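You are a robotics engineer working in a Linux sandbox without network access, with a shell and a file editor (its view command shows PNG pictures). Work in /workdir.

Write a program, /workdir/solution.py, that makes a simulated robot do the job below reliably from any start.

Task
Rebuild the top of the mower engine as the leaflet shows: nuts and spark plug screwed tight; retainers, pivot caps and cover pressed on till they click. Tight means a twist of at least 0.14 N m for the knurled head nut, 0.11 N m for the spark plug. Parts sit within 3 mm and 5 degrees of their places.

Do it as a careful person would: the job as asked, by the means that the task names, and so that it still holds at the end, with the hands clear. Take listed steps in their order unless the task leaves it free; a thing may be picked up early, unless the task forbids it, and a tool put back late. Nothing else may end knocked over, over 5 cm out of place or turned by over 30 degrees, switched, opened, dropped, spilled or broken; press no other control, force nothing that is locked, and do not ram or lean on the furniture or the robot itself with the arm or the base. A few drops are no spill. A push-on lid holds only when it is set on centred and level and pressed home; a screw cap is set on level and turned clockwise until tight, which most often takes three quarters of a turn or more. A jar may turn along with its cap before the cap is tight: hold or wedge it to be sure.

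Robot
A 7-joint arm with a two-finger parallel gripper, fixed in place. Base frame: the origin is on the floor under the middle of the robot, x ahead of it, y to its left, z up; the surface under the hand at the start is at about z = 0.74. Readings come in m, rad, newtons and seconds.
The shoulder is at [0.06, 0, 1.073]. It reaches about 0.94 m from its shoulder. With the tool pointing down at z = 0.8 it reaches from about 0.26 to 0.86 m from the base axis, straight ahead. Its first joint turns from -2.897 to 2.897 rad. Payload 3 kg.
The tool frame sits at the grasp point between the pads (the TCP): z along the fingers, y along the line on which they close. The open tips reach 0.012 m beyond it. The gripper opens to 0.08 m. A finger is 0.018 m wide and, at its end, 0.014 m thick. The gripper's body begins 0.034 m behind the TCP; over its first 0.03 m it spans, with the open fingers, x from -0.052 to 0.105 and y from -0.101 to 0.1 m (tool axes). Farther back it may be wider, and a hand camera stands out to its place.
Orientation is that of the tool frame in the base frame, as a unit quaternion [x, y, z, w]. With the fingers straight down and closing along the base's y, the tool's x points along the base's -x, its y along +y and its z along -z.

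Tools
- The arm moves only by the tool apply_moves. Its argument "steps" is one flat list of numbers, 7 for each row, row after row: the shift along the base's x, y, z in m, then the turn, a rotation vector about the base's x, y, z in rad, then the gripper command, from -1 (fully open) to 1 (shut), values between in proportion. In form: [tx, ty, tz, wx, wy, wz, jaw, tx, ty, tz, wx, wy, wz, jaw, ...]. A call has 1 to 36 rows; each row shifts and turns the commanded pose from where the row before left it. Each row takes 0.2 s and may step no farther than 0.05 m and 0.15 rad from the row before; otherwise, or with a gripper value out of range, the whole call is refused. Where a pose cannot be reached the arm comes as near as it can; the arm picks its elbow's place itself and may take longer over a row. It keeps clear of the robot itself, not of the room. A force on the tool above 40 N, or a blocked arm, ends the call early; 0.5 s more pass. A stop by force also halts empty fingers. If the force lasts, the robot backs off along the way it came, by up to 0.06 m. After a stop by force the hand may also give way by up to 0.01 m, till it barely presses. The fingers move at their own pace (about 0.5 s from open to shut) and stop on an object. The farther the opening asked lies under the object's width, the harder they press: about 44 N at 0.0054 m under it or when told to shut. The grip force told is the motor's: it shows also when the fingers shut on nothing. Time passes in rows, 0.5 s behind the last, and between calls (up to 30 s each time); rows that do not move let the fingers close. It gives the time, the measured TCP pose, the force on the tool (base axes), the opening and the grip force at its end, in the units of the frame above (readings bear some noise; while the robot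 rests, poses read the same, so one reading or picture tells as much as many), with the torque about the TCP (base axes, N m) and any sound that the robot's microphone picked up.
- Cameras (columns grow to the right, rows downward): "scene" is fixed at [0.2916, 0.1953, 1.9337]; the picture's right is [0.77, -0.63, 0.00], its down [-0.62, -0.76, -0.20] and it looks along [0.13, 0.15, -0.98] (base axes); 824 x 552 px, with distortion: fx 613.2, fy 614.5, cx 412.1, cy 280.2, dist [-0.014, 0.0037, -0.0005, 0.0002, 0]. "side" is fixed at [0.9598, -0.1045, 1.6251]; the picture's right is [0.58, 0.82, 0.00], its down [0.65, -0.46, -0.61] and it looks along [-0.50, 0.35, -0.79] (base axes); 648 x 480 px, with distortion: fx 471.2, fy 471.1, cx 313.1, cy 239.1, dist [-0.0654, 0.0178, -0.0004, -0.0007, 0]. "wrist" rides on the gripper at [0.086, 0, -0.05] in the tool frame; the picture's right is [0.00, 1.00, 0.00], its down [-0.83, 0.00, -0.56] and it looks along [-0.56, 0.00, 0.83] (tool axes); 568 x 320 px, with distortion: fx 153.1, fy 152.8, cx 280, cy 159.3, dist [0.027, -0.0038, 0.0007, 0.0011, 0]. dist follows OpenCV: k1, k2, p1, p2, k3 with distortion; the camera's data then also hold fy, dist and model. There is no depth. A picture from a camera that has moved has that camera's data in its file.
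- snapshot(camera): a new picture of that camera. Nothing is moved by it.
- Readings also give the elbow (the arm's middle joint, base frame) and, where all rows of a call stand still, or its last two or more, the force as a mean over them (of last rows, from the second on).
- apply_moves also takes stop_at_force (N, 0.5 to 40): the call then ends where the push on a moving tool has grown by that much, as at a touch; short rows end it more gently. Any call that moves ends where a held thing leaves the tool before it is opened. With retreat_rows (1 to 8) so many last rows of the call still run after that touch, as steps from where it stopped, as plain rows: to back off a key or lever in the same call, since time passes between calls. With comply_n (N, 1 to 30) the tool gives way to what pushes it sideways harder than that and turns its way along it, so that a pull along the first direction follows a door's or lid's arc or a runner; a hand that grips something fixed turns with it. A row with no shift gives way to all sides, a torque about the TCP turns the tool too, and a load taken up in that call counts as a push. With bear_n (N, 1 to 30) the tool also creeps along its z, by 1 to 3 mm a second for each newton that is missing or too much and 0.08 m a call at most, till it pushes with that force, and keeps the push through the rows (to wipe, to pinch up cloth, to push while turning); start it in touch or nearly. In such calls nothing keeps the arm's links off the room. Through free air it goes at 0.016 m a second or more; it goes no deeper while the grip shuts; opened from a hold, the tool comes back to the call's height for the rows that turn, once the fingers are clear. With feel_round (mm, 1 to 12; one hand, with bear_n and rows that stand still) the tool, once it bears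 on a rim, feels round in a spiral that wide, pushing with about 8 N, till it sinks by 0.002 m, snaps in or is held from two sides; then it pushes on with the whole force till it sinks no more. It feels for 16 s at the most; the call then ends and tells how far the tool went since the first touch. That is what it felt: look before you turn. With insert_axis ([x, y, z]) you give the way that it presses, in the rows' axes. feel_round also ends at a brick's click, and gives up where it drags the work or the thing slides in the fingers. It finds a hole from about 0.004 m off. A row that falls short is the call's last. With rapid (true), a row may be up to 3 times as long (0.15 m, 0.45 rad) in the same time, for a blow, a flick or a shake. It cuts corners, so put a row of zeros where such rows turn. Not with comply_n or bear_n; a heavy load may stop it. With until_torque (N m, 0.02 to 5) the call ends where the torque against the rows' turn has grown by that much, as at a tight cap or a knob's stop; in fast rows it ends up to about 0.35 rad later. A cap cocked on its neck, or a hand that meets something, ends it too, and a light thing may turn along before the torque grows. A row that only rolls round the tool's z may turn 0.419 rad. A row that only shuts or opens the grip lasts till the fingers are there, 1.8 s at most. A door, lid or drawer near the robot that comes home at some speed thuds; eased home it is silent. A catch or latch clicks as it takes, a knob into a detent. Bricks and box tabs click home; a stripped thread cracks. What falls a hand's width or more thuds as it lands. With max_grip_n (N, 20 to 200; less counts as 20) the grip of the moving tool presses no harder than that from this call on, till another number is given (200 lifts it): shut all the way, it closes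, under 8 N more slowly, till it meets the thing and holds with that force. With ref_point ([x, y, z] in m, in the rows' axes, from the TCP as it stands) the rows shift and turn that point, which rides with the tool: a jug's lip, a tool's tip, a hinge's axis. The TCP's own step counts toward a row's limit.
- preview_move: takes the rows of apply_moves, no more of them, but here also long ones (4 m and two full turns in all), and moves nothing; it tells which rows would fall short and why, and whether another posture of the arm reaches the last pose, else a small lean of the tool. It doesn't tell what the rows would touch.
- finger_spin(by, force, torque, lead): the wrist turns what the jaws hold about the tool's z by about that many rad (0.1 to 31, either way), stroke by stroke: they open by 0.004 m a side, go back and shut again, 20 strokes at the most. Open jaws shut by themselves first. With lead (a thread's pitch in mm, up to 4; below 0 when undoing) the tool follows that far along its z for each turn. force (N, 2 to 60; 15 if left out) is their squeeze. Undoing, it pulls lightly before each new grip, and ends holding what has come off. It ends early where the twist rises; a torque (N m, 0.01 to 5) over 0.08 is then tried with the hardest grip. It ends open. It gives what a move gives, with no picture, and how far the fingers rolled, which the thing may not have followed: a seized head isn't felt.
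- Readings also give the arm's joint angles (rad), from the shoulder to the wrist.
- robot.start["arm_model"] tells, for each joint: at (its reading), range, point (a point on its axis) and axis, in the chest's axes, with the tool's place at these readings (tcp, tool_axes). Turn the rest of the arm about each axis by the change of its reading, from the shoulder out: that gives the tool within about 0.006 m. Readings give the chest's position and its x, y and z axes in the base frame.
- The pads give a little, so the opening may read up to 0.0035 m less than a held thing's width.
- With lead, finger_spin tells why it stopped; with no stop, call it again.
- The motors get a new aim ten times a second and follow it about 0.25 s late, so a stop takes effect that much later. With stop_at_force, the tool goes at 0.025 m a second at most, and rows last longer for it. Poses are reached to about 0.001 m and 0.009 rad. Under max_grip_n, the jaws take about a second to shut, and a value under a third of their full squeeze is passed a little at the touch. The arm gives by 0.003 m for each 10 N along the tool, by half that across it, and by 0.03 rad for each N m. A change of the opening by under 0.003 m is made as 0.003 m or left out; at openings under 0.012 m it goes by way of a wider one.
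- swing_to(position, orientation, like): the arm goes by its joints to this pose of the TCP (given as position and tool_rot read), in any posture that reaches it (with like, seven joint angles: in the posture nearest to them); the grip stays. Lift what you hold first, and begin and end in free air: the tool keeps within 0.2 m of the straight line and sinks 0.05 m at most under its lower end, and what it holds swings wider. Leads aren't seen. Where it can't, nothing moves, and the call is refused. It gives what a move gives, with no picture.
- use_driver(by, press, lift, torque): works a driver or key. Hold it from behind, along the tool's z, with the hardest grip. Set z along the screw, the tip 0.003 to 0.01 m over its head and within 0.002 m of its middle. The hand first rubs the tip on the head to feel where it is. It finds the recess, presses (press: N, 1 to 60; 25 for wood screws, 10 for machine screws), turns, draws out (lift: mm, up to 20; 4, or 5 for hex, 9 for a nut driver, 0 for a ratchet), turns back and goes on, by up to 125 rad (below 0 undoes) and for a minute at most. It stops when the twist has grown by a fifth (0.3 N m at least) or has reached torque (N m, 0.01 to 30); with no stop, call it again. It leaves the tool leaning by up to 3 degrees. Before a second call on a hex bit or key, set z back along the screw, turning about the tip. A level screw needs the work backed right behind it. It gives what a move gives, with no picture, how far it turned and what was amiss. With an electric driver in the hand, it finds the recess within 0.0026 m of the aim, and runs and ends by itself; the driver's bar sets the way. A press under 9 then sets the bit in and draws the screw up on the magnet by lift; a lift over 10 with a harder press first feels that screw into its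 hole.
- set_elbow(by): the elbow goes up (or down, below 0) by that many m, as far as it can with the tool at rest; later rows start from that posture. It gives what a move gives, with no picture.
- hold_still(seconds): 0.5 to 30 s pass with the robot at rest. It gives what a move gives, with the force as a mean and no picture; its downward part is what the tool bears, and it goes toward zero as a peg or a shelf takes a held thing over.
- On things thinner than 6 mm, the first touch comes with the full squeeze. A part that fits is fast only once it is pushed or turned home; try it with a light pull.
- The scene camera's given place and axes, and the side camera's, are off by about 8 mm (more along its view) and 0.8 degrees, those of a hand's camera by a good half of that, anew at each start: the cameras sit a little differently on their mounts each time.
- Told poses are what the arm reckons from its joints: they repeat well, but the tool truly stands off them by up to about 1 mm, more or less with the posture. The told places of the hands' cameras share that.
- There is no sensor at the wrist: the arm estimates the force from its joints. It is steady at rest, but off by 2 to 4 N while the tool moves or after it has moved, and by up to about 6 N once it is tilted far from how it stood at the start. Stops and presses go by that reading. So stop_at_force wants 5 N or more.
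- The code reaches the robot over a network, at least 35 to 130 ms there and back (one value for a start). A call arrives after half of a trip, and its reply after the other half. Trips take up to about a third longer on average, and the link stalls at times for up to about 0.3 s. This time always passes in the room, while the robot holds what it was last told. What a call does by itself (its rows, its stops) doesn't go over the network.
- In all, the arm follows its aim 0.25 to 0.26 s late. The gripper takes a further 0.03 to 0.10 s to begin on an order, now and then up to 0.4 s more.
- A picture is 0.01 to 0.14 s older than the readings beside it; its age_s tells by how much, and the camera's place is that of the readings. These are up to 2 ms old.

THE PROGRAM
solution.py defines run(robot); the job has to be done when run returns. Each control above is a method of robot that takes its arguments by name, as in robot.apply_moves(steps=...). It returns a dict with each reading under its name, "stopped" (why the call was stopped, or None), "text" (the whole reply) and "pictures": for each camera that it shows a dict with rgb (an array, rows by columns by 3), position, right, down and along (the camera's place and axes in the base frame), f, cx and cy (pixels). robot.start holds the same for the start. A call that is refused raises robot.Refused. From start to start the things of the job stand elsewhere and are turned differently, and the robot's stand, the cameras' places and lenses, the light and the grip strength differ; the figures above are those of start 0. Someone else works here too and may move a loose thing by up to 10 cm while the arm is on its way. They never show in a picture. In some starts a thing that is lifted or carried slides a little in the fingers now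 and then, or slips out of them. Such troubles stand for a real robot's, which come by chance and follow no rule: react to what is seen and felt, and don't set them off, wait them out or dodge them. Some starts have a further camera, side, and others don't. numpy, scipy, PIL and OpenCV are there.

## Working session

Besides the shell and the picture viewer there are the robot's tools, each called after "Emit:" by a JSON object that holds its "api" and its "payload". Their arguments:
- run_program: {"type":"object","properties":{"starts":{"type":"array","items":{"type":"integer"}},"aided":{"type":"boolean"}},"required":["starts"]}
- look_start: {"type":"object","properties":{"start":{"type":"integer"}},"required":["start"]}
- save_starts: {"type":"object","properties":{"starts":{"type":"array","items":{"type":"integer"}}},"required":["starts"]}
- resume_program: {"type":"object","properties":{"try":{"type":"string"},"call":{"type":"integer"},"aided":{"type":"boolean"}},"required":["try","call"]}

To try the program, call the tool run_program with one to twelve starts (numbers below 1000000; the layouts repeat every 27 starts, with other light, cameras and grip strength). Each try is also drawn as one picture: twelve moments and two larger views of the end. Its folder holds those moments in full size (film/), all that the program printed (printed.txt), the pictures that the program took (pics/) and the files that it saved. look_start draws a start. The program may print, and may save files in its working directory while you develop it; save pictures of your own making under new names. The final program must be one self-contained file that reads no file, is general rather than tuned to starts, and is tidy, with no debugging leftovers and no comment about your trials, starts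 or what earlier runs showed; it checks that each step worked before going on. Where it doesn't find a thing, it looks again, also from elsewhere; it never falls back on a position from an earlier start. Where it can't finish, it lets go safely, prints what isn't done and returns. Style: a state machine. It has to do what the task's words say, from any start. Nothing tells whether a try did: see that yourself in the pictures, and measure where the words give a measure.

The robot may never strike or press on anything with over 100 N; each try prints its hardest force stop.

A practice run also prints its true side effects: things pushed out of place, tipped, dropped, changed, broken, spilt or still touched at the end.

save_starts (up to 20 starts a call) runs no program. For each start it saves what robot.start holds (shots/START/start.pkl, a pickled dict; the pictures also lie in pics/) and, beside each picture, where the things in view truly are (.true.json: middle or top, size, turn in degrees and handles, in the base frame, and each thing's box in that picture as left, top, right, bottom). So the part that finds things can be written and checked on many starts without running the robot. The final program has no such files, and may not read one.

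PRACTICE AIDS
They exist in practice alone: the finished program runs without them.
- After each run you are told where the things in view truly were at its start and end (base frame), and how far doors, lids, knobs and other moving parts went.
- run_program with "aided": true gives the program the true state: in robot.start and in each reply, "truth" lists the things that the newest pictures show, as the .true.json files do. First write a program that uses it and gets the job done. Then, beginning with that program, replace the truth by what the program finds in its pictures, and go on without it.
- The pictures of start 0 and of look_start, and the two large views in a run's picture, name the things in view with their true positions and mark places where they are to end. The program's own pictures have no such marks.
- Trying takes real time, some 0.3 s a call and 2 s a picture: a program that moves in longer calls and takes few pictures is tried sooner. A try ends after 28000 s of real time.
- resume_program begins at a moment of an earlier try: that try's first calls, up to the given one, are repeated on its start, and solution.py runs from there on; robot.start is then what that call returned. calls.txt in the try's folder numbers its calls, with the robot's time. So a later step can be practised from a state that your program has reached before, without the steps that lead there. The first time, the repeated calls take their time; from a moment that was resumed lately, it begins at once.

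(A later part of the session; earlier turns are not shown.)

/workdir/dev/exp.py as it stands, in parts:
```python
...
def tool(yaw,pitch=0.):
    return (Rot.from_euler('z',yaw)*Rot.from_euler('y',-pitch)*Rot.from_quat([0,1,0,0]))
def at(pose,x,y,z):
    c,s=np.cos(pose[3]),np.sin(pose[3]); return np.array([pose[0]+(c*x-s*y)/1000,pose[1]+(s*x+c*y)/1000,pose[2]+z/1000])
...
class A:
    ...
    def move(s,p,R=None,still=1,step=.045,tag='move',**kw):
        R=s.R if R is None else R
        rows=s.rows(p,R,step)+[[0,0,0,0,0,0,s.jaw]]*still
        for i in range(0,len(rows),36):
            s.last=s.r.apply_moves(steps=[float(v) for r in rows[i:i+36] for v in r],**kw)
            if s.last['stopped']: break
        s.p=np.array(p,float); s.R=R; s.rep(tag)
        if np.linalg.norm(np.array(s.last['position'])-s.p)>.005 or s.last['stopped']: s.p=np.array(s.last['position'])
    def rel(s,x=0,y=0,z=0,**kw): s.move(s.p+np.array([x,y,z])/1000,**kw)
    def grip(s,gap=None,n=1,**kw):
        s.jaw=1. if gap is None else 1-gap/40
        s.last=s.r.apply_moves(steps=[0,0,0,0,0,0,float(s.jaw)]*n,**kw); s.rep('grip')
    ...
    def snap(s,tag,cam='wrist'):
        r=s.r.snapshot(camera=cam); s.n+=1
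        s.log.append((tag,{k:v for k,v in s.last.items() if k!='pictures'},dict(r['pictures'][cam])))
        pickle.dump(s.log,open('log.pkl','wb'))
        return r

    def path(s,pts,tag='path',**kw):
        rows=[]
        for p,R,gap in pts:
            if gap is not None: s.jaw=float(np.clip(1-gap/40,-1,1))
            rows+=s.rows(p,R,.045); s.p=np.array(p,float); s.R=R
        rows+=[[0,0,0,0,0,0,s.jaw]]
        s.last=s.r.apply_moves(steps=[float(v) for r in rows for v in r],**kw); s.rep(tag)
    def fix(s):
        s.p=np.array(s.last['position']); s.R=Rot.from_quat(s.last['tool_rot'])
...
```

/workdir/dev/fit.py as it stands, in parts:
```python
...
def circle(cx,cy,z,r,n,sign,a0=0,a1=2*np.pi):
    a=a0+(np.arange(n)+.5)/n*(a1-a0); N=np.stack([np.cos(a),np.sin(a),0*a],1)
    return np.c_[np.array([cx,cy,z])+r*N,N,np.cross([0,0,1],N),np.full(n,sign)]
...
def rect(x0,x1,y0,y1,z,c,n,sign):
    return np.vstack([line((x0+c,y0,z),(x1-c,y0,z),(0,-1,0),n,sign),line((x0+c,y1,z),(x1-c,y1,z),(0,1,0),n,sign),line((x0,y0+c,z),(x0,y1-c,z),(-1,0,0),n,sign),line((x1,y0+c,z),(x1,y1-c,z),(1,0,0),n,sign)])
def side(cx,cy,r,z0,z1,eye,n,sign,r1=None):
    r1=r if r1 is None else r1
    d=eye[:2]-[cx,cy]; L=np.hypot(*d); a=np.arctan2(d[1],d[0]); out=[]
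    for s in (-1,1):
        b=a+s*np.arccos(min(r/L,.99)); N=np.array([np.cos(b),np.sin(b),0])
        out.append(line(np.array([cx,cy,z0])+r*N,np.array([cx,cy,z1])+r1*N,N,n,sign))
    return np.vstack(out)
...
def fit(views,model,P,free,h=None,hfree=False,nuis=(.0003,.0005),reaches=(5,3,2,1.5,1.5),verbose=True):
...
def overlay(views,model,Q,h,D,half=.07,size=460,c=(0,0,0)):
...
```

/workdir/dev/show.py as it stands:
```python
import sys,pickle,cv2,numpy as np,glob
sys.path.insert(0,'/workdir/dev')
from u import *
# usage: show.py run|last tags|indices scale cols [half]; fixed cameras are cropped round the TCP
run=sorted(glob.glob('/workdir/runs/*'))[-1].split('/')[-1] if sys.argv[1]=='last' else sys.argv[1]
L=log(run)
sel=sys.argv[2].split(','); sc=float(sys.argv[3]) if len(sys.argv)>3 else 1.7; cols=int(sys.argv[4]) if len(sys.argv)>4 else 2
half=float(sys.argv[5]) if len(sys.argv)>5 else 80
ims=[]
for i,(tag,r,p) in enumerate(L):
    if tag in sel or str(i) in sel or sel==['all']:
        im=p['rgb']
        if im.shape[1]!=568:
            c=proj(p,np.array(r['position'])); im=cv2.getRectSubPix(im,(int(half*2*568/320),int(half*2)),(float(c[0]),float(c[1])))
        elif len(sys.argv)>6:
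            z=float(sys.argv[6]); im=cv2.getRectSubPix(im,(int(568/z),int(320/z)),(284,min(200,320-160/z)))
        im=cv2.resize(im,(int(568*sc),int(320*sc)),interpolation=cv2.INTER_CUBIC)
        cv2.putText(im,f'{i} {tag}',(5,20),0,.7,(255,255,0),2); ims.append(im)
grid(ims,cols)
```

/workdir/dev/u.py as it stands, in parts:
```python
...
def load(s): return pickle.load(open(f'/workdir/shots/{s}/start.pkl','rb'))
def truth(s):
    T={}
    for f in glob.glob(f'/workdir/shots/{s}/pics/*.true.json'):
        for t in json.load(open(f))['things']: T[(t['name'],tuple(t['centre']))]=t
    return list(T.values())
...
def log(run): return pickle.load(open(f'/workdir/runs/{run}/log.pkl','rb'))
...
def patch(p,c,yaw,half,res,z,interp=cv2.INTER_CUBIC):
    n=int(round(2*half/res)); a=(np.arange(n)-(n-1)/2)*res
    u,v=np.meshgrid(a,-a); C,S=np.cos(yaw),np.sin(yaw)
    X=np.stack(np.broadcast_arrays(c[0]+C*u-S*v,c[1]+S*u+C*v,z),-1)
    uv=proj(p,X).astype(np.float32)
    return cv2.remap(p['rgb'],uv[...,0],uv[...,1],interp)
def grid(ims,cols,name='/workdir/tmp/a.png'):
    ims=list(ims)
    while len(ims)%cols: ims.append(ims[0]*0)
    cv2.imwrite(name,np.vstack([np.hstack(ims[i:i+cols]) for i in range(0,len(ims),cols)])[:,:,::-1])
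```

```bash
cd /workdir; cat > tmp/m.py <<'E'
import sys; sys.path.insert(0,'/workdir/dev')
from fit import *
L=log('026_start3'); h=np.array([0.9,-2.85,1.15,4,-9.4,2])/1000
V=[l[2] for l in L]
def head(Q,eye):
    m=1e-3; C=[]
    for x in (-16,16):
        C+=[side(x*m,27*m,3.75*m,32*m,44*m,eye,5,0),side(x*m,27*m,6.4*m,10*m,28*m,eye,6,0),side(x*m,0,2.75*m,21*m,27*m,eye,3,0),circle(x*m,54*m,0,4.3*m,12,1)]
    C.append(rect(-29.4*m,29.4*m,-13.9*m,67.4*m,8*m,3*m,10,0))
    return np.vstack(C)
Q,h,D=fit(V,head,dict(x=.4498,y=.4506,z=.9352,yaw=np.radians(-45.6)),['x','y','z','yaw'],h)
grid(overlay(V,head,Q,h,D,half=.06,size=640,c=(0,.02,.015))[:4],2)
E
python tmp/m.py
```

```text
{'x': ((449.01), (0.16)), 'y': ((450.52), (0.16)), 'z': ((935.51), (0.21)), 'yaw': (-45.74)}
h [ 0.9  -2.85  1.15  4.   -9.4   2.  ] [0. 0. 0. 0. 0. 0.]
med res [0.44, 0.25, 0.19, 0.22, 0.45]
```

View /workdir/tmp/a.png

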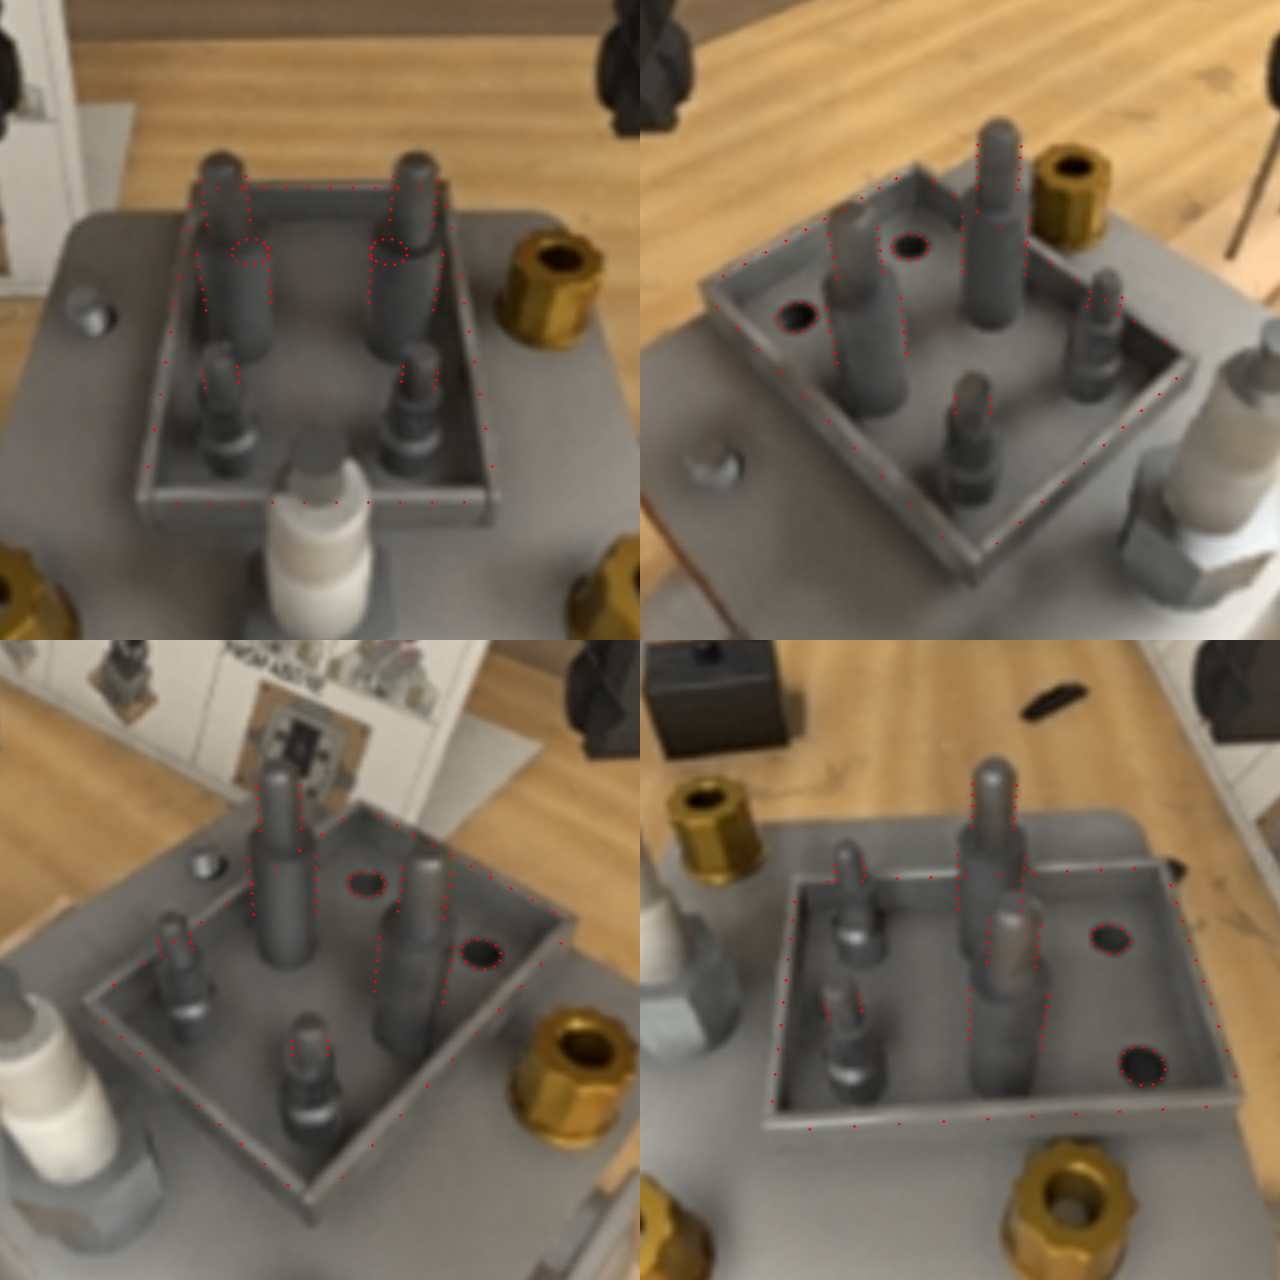

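```bash
cd /workdir; tail -2 runs/026_start3/calls.txt; cat >> dev/exp.py <<'E'
H3=np.array([.4490,.4505,.9355,D(-45.74)])
def fetch(a,xy,zt,yaw,pitch=0,gap=36,tag='held',snap0=False):
    R=tool(yaw,pitch); a.jaw=1-gap/40
    a.move(np.r_[a.p[:2],1.06]); a.move(np.r_[xy,1.06],R); a.move(np.r_[xy,.74+zt/1000+.03],R,still=2)
    if snap0: a.snap('over')
    a.move(np.r_[xy,.74+zt/1000],R,step=.015,still=2); a.grip(); a.snap(tag+'0'); a.move(np.r_[xy,1.06]); a.snap(tag)
def settle(a,p,R):
    a.move(p,R,still=2)
    e=np.array(a.last['position'])-p; er=Rot.from_quat(a.last['tool_rot'])*R.inv()
    if np.linalg.norm(e)>.0006 or er.magnitude()>.01: a.fix(); a.move(p,R,still=2)
E
cat > solution.py <<'E'
import sys; sys.path.insert(0,'/workdir/dev')
from exp import *
def run(robot):
    a=A(robot)
    for xy,sx in (((.600,.103),1),((.673,.481),-1)):
        fetch(a,xy,12+11,np.arctan2(xy[1],xy[0]),snap0=True)
        R=tool(H3[3]+D(90+45*sx))
        a.move(at(H3,16*sx,0,125),R); settle(a,at(H3,16*sx,0,23+34),R); a.snap('above')
        a.move(at(H3,16*sx,0,23-2),R,step=.005,stop_at_force=7); a.snap('down')
        a.grip(25); a.rel(z=50); a.snap('after')
E
```

```text
348 718.4 s apply_moves
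349 718.4 s snapshot
```

Emit:
{"api": "resume_program", "payload": {"try": "026_start3", "call": 349}}

```text
start 3: the program ran to its end; ended at 757 s after 35 calls; force stops 0; side effects: none; picture: runs/027_start3/film.png
truly, at the start (base frame, m): copper head gasket middle [0.325, 0.631, 0.755], turned -38.0 degrees; cylinder head middle [0.169, 0.53, 0.78], turned 110.0 degrees; push rod middle [0.677, 0.316, 0.808], turned -46.0 degrees; valve spring middle [0.6, 0.103, 0.75], turned 57.0 degrees; rocker arm middle [0.244, 0.834, 0.745], turned 172.0 degrees; push rod middle [0.712, 0.277, 0.808], turned -46.0 degrees; valve spring middle [0.673, 0.481, 0.75], turned -108.0 degrees; rocker arm middle [0.407, 0.706, 0.745], turned 1.0 degrees; knurled head nut middle [0.539, 0.266, 0.749], turned -26.0 degrees; knurled head nut middle [0.514, 0.223, 0.749], turned 132.0 degrees; knurled head nut middle [0.703, -0.018, 0.749], turned 86.0 degrees; knurled head nut middle [0.553, 0.21, 0.749], turned 41.0 degrees; spark plug middle [0.45, 0.205, 0.75], turned -124.0 degrees; spring retainer middle [0.557, 0.576, 0.744], turned 118.0 degrees; spring retainer middle [0.755, 0.442, 0.744], turned 97.0 degrees; red pivot cap middle [0.589, 0.148, 0.748], turned 51.0 degrees
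truly, at the end (base frame, m): copper head gasket middle [0.457, 0.458, 0.901], turned -45.0 degrees; cylinder head middle [0.458, 0.457, 0.942], turned -46.0 degrees; push rod middle [0.677, 0.316, 0.808], turned -46.0 degrees; valve spring middle [0.462, 0.438, 0.945], turned 138.0 degrees; rocker arm middle [0.244, 0.834, 0.745], turned 172.0 degrees; push rod middle [0.712, 0.277, 0.808], turned -46.0 degrees; valve spring middle [0.44, 0.463, 0.945], turned -160.0 degrees; rocker arm middle [0.407, 0.706, 0.745], turned 1.0 degrees; knurled head nut middle [0.393, 0.461, 0.944], turned 59.0 degrees; knurled head nut middle [0.508, 0.44, 0.944], turned 81.0 degrees; knurled head nut middle [0.703, -0.018, 0.749], turned 86.0 degrees; knurled head nut middle [0.461, 0.393, 0.944], turned 127.0 degrees; spark plug middle [0.426, 0.427, 0.958], turned 137.0 degrees; spring retainer middle [0.755, 0.442, 0.744], turned 97.0 degrees; red pivot cap middle [0.589, 0.148, 0.748], turned 51.0 degrees; red pivot cap middle [0.773, 0.146, 0.748], turned -82.0 degrees
, 0.4376, 0.9917] [-1.  -1.4 -0.8] [-1  1 -7] F [0.9, 1.3, 0.9] T [-0.1, 0.22, -0.02] gap 0.0196 43.0 t 733.5  
12 move [0.4606, 0.4395, 0.9927] [0.4 0.5 0.2] [-1  4  2] F [0.8, 1.8, 0.8] T [-0.15, 0.24, 0.0] gap 0.0196 42.9 t 734.7  
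14 move [0.4615, 0.4403, 0.967] [ 1.3  1.3 10.5] [-1  4  2] F [0.9, 2.7, 1.5] T [-0.08, 0.24, 0.09] gap 0.0196 42.7 t 736.9 stopped in row 8: F changed by as much as was asked; aim now lies on the row's line, as far along as the tool  
16 grip [0.4633, 0.4398, 0.9682] [ 1.8 -0.5  1.2] [ 1 -1  4] F [7.7, 2.4, 2.1] T [0.12, 0.31, 0.19] gap 0.0238 0.1 t 738.0  
17 move [0.4605, 0.4393, 1.0168] [-1.  -1.  -0.2] [ 1 -1  6] F [-0.4, 1.6, 1.7] T [-0.11, -0.13, 0.0] gap 0.0244 0.1 t 739.1  
19 move [0.4606, 0.4392, 1.0601] [-0.9 -1.1  0.1] [ 1 -1  6] F [0.5, 1.3, 1.2] T [-0.07, 0.07, 0.11] gap 0.0356 0.0 t 740.1  
20 move [0.6723, 0.4801, 1.0603] [-0.7 -0.9  0.3] [2 1 8] F [-0.5, 1.1, 0.7] T [-0.13, 0.06, 0.15] gap 0.0356 0.0 t 742.4  
21 move [0.6721, 0.4798, 0.793] [-0.9 -1.2  0. ] [ 0  0 10] F [0.6, 0.4, 0.0] T [0.13, 0.22, 0.04] gap 0.0356 0.0 t 744.6  
23 move [0.674, 0.4823, 0.7697] [1.  1.3 6.7] [ 9 -8  8] F [0.0, 1.8, 1.5] T [-0.16, -0.02, 0.06] gap 0.0356 0.1 t 746.3  {'the forearm leant on something, up to 21 N': ''}
      the forearm leant on something, up to 21 N
24 grip [0.6743, 0.482, 0.7698] [ 0.3 -0.3  0.1] [ 6 -6  1] F [-0.9, 0.5, 6.0] T [-0.21, -0.06, 0.08] gap 0.018 43.5 t 747.2  {'the forearm leant on something, up to 21 N': ''}
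      the forearm leant on something, up to 21 N
26 move [0.6707, 0.4787, 1.0536] [-2.3 -2.3 -6.4] [ 1 -2  6] F [-0.1, 1.4, 1.1] T [-0.1, 0.12, 0.03] gap 0.018 43.1 t 749.5  {'the forearm leant on something, up to 20 N': ''}
      the forearm leant on something, up to 20 N
28 move [0.4382, 0.4619, 1.0598] [ 0.4 -0.1 -0.7] [ 0 -2  7] F [0.7, 1.2, 1.7] T [0.1, 0.11, -0.12] gap 0.018 43.6 t 751.6  
29 move [0.438, 0.4622, 0.9924] [ 0.2  0.2 -0.1] [ 0 -2  7] F [-0.1, 1.8, 1.2] T [-0.17, 0.06, -0.08] gap 0.018 43.0 t 752.9  
31 move [0.4386, 0.4629, 0.967] [ 0.8  0.9 10.5] [0 0 9] F [-0.8, 1.7, 2.1] T [-0.23, 0.15, 0.06] gap 0.018 43.1 t 755.2 stopped in row 8: F changed by as much as was asked; aim now lies on the row's line, as far along as the tool  
33 grip [0.4389, 0.4646, 0.9682] [0.3 1.7 1.2] [-4 -2  9] F [2.6, 8.8, 3.7] T [-0.28, 0.2, 0.13] gap 0.0242 0.0 t 756.2  
34 move [0.4386, 0.4622, 1.0164] [ 0.  -0.7 -0.6] [0 0 9] F [0.6, 0.9, 1.3] T [-0.14, 0.2, -0.02] gap 0.0252 0.0 t 757.4
```

```bash
cd /workdir; python dev/show.py last all 0.9 3 80 2; head -12 runs/027_start3/printed.txt | cut -c1-200
```

```text
1 move [0.4594, 0.4614, 1.0603] [ 0.2 -0.4  0.3] [-3  1  0] F [0.3, 1.3, -1.0] T [-0.18, 0.06, -0.04] gap 0.036 0.1 t 719.6  
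2 move [0.5991, 0.1016, 1.0601] [-0.9 -1.4  0.1] [-2  2 -2] F [-0.7, 1.9, 0.7] T [-0.06, 0.17, -0.04] gap 0.036 0.1 t 722.2  
3 move [0.5991, 0.1024, 0.7931] [-0.9 -0.6  0.1] [-2  2 -2] F [0.8, 1.6, 0.8] T [-0.21, 0.23, 0.07] gap 0.036 0.0 t 724.3  
5 move [0.5997, 0.1019, 0.763] [-0.3 -1.1  0. ] [-2  2  0] F [0.9, 1.6, 1.5] T [-0.1, 0.18, 0.1] gap 0.036 0.0 t 726.0  
6 grip [0.5997, 0.102, 0.7634] [-0.3 -1.   0.4] [-2  2  0] F [0.8, 0.6, 2.6] T [0.02, 0.2, 0.12] gap 0.0196 42.8 t 726.9  
8 move [0.5999, 0.1017, 1.0594] [-0.1 -1.3 -0.6] [-2  2  0] F [0.1, 1.2, 0.6] T [-0.12, 0.13, 0.02] gap 0.0196 43.1 t 729.2  
10 move [0.4594, 0.4383, 1.0601] [-0.8 -0.7 -0.4] [-1  4 -7] F [0.3, 1.3, 0.1] T [-0.06, 0.12, 0.07] gap 0.0196 43.3 t 732.1  
11 move [0.4592, 0.4376, 0.9917] [-1.  -1.4 -0.8] [-1  1 -7] F [0.9, 1.3, 0.9] T [-0.1, 0.22, -0.02] gap 0.0196 43.0 t 733.5  
12 move [0.4606, 0.4395, 0.9927] [0.4 0.5 0.2] [-1  4  2] F [0.8, 1.8, 0.8] T [-0.15, 0.24, 0.0] gap 0.0196 42.9 t 734.7  
14 move [0.4615, 0.4403, 0.967] [ 1.3  1.3 10.5] [-1  4  2] F [0.9, 2.7, 1.5] T [-0.08, 0.24, 0.09] gap 0.0196 42.7 t 736.9 stopped in row 8: F changed by as much as was asked; aim now lies on the row
16 grip [0.4633, 0.4398, 0.9682] [ 1.8 -0.5  1.2] [ 1 -1  4] F [7.7, 2.4, 2.1] T [0.12, 0.31, 0.19] gap 0.0238 0.1 t 738.0  
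17 move [0.4605, 0.4393, 1.0168] [-1.  -1.  -0.2] [ 1 -1  6] F [-0.4, 1.6, 1.7] T [-0.11, -0.13, 0.0] gap 0.0244 0.1 t 739.1  
```

View /workdir/tmp/a.png

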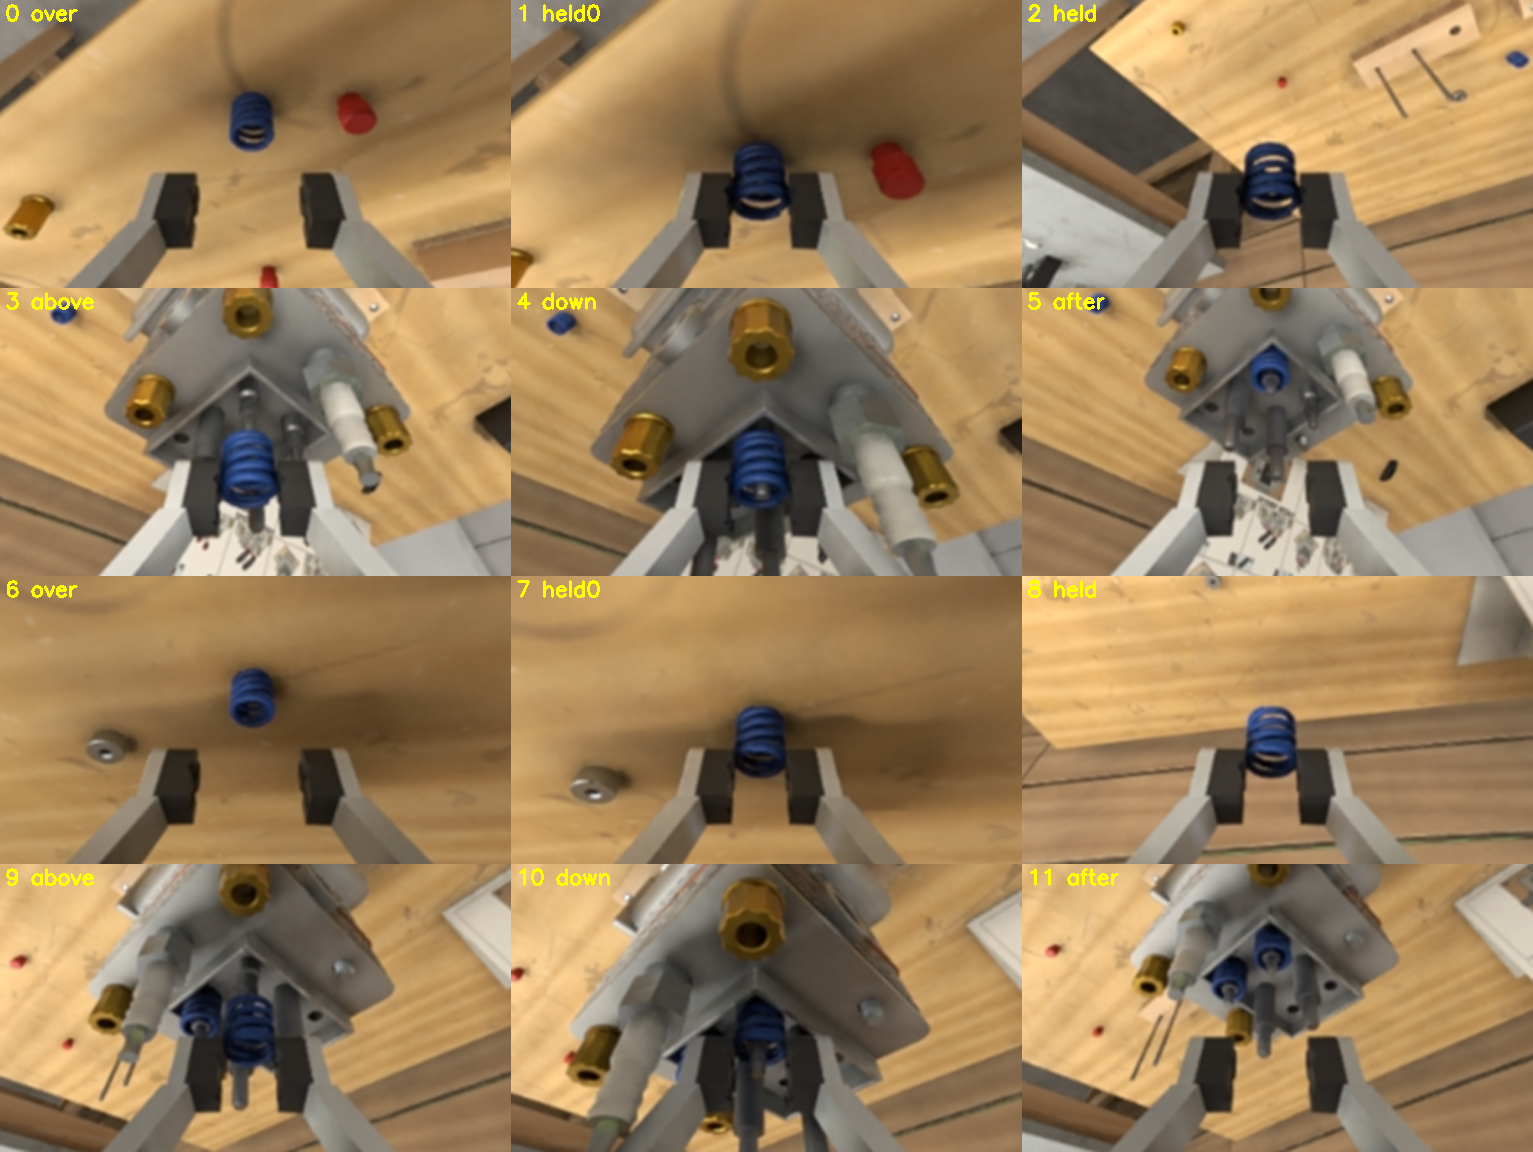

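View /workdir/runs/027_start3/film.png

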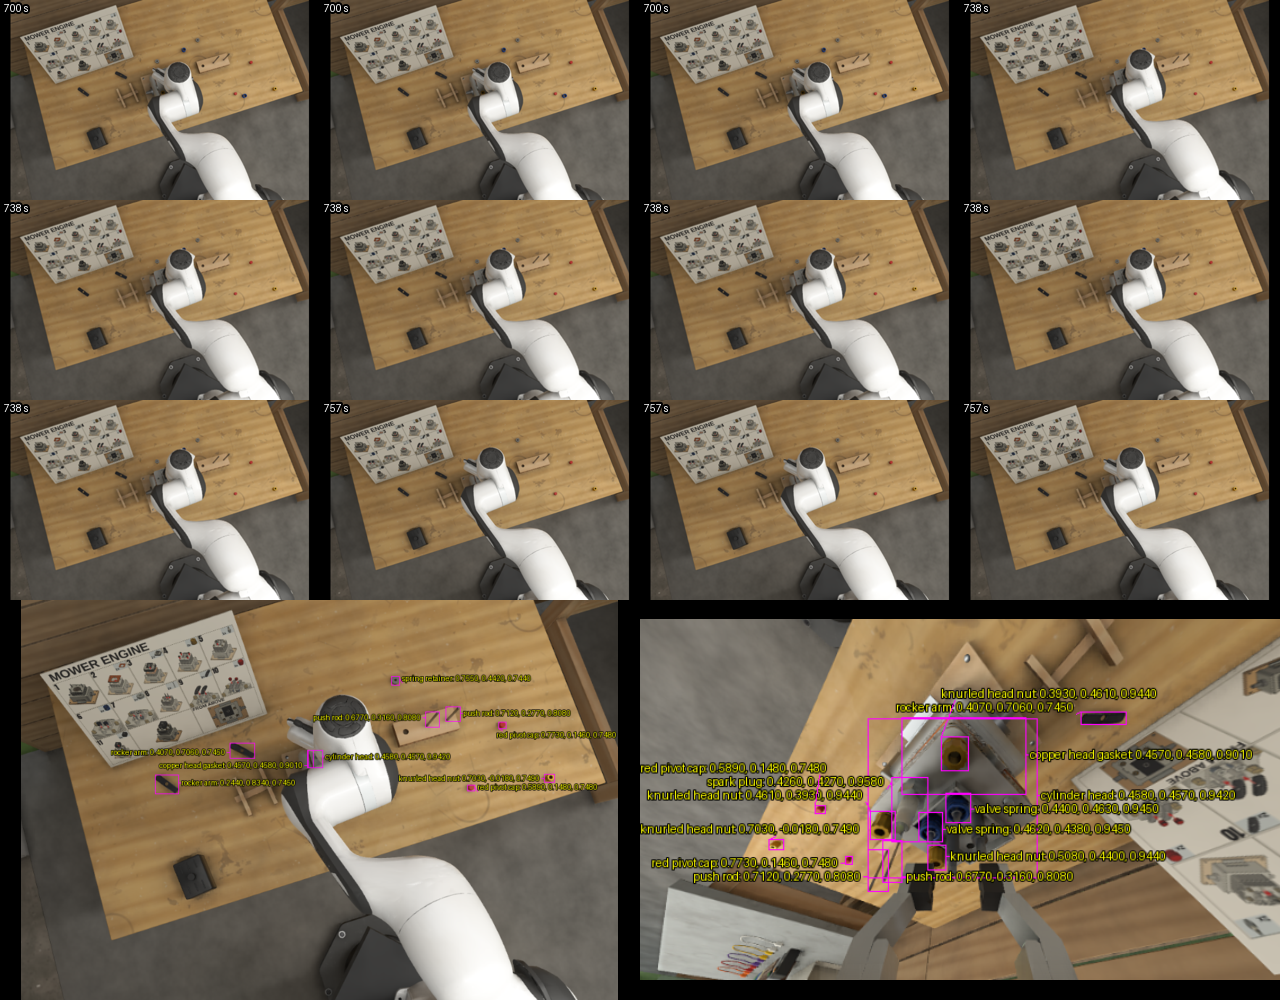

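```bash
cd /workdir; python -c "
import sys; sys.path.insert(0,'dev')
from u import *
ims=[]
for s in range(0,27):
    S=load(s); p=S['pictures']['scene']
    T=truth(s)
    im=patch(p,(.35,0.0),-np.pi/2,1.0,.005,.745)[:260].copy()
    cv2.putText(im,str(s),(5,20),0,.7,(255,255,0),2); ims.append(im)
    if s<6: print(s,S['chest position'],S['chest axes'],S['arm_model']['point'][0],S['position'],list(S['pictures']))
grid(ims,4)
"
```

```text
0 [-0.0001, -0.0, 1.0728] [[1.0, 0.0, 0.0], [0.0, 1.0, 0.0], [0.0, 0.0, 1.0]] [0.06, 0.0, 0.0] [0.376, 0.3662, 1.1101] ['scene', 'wrist', 'side']
1 [0.0, 0.0001, 1.0731] [[1.0, 0.0, 0.0], [0.0, 1.0, 0.0], [0.0, 0.0, 1.0]] [0.06, 0.0, 0.0] [0.4905, 0.1863, 1.1701] ['scene', 'wrist', 'side']
2 [0.0001, -0.0, 1.0729] [[1.0, -0.0004, 0.0], [0.0004, 1.0, 0.0], [0.0, 0.0, 1.0]] [0.06, 0.0, 0.0] [0.3981, -0.1358, 1.1863] ['scene', 'wrist', 'side']
3 [-0.0002, 0.0001, 1.073] [[1.0, 0.0002, 0.0], [-0.0002, 1.0, 0.0], [0.0, 0.0, 1.0]] [0.06, 0.0, 0.0] [0.0746, 0.4409, 1.1858] ['scene', 'wrist', 'side']
4 [0.0, -0.0001, 1.0731] [[1.0, 0.0, 0.0], [0.0, 1.0, 0.0], [0.0, 0.0, 1.0]] [0.06, 0.0, 0.0] [0.2231, 0.4852, 1.1407] ['scene', 'wrist', 'side']
5 [0.0, -0.0002, 1.0731] [[1.0, -0.0004, 0.0], [0.0004, 1.0, 0.0], [0.0, 0.0, 1.0]] [0.06, 0.0, 0.0] [0.4928, -0.1001, 1.1395] ['scene', 'wrist', 'side']
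```

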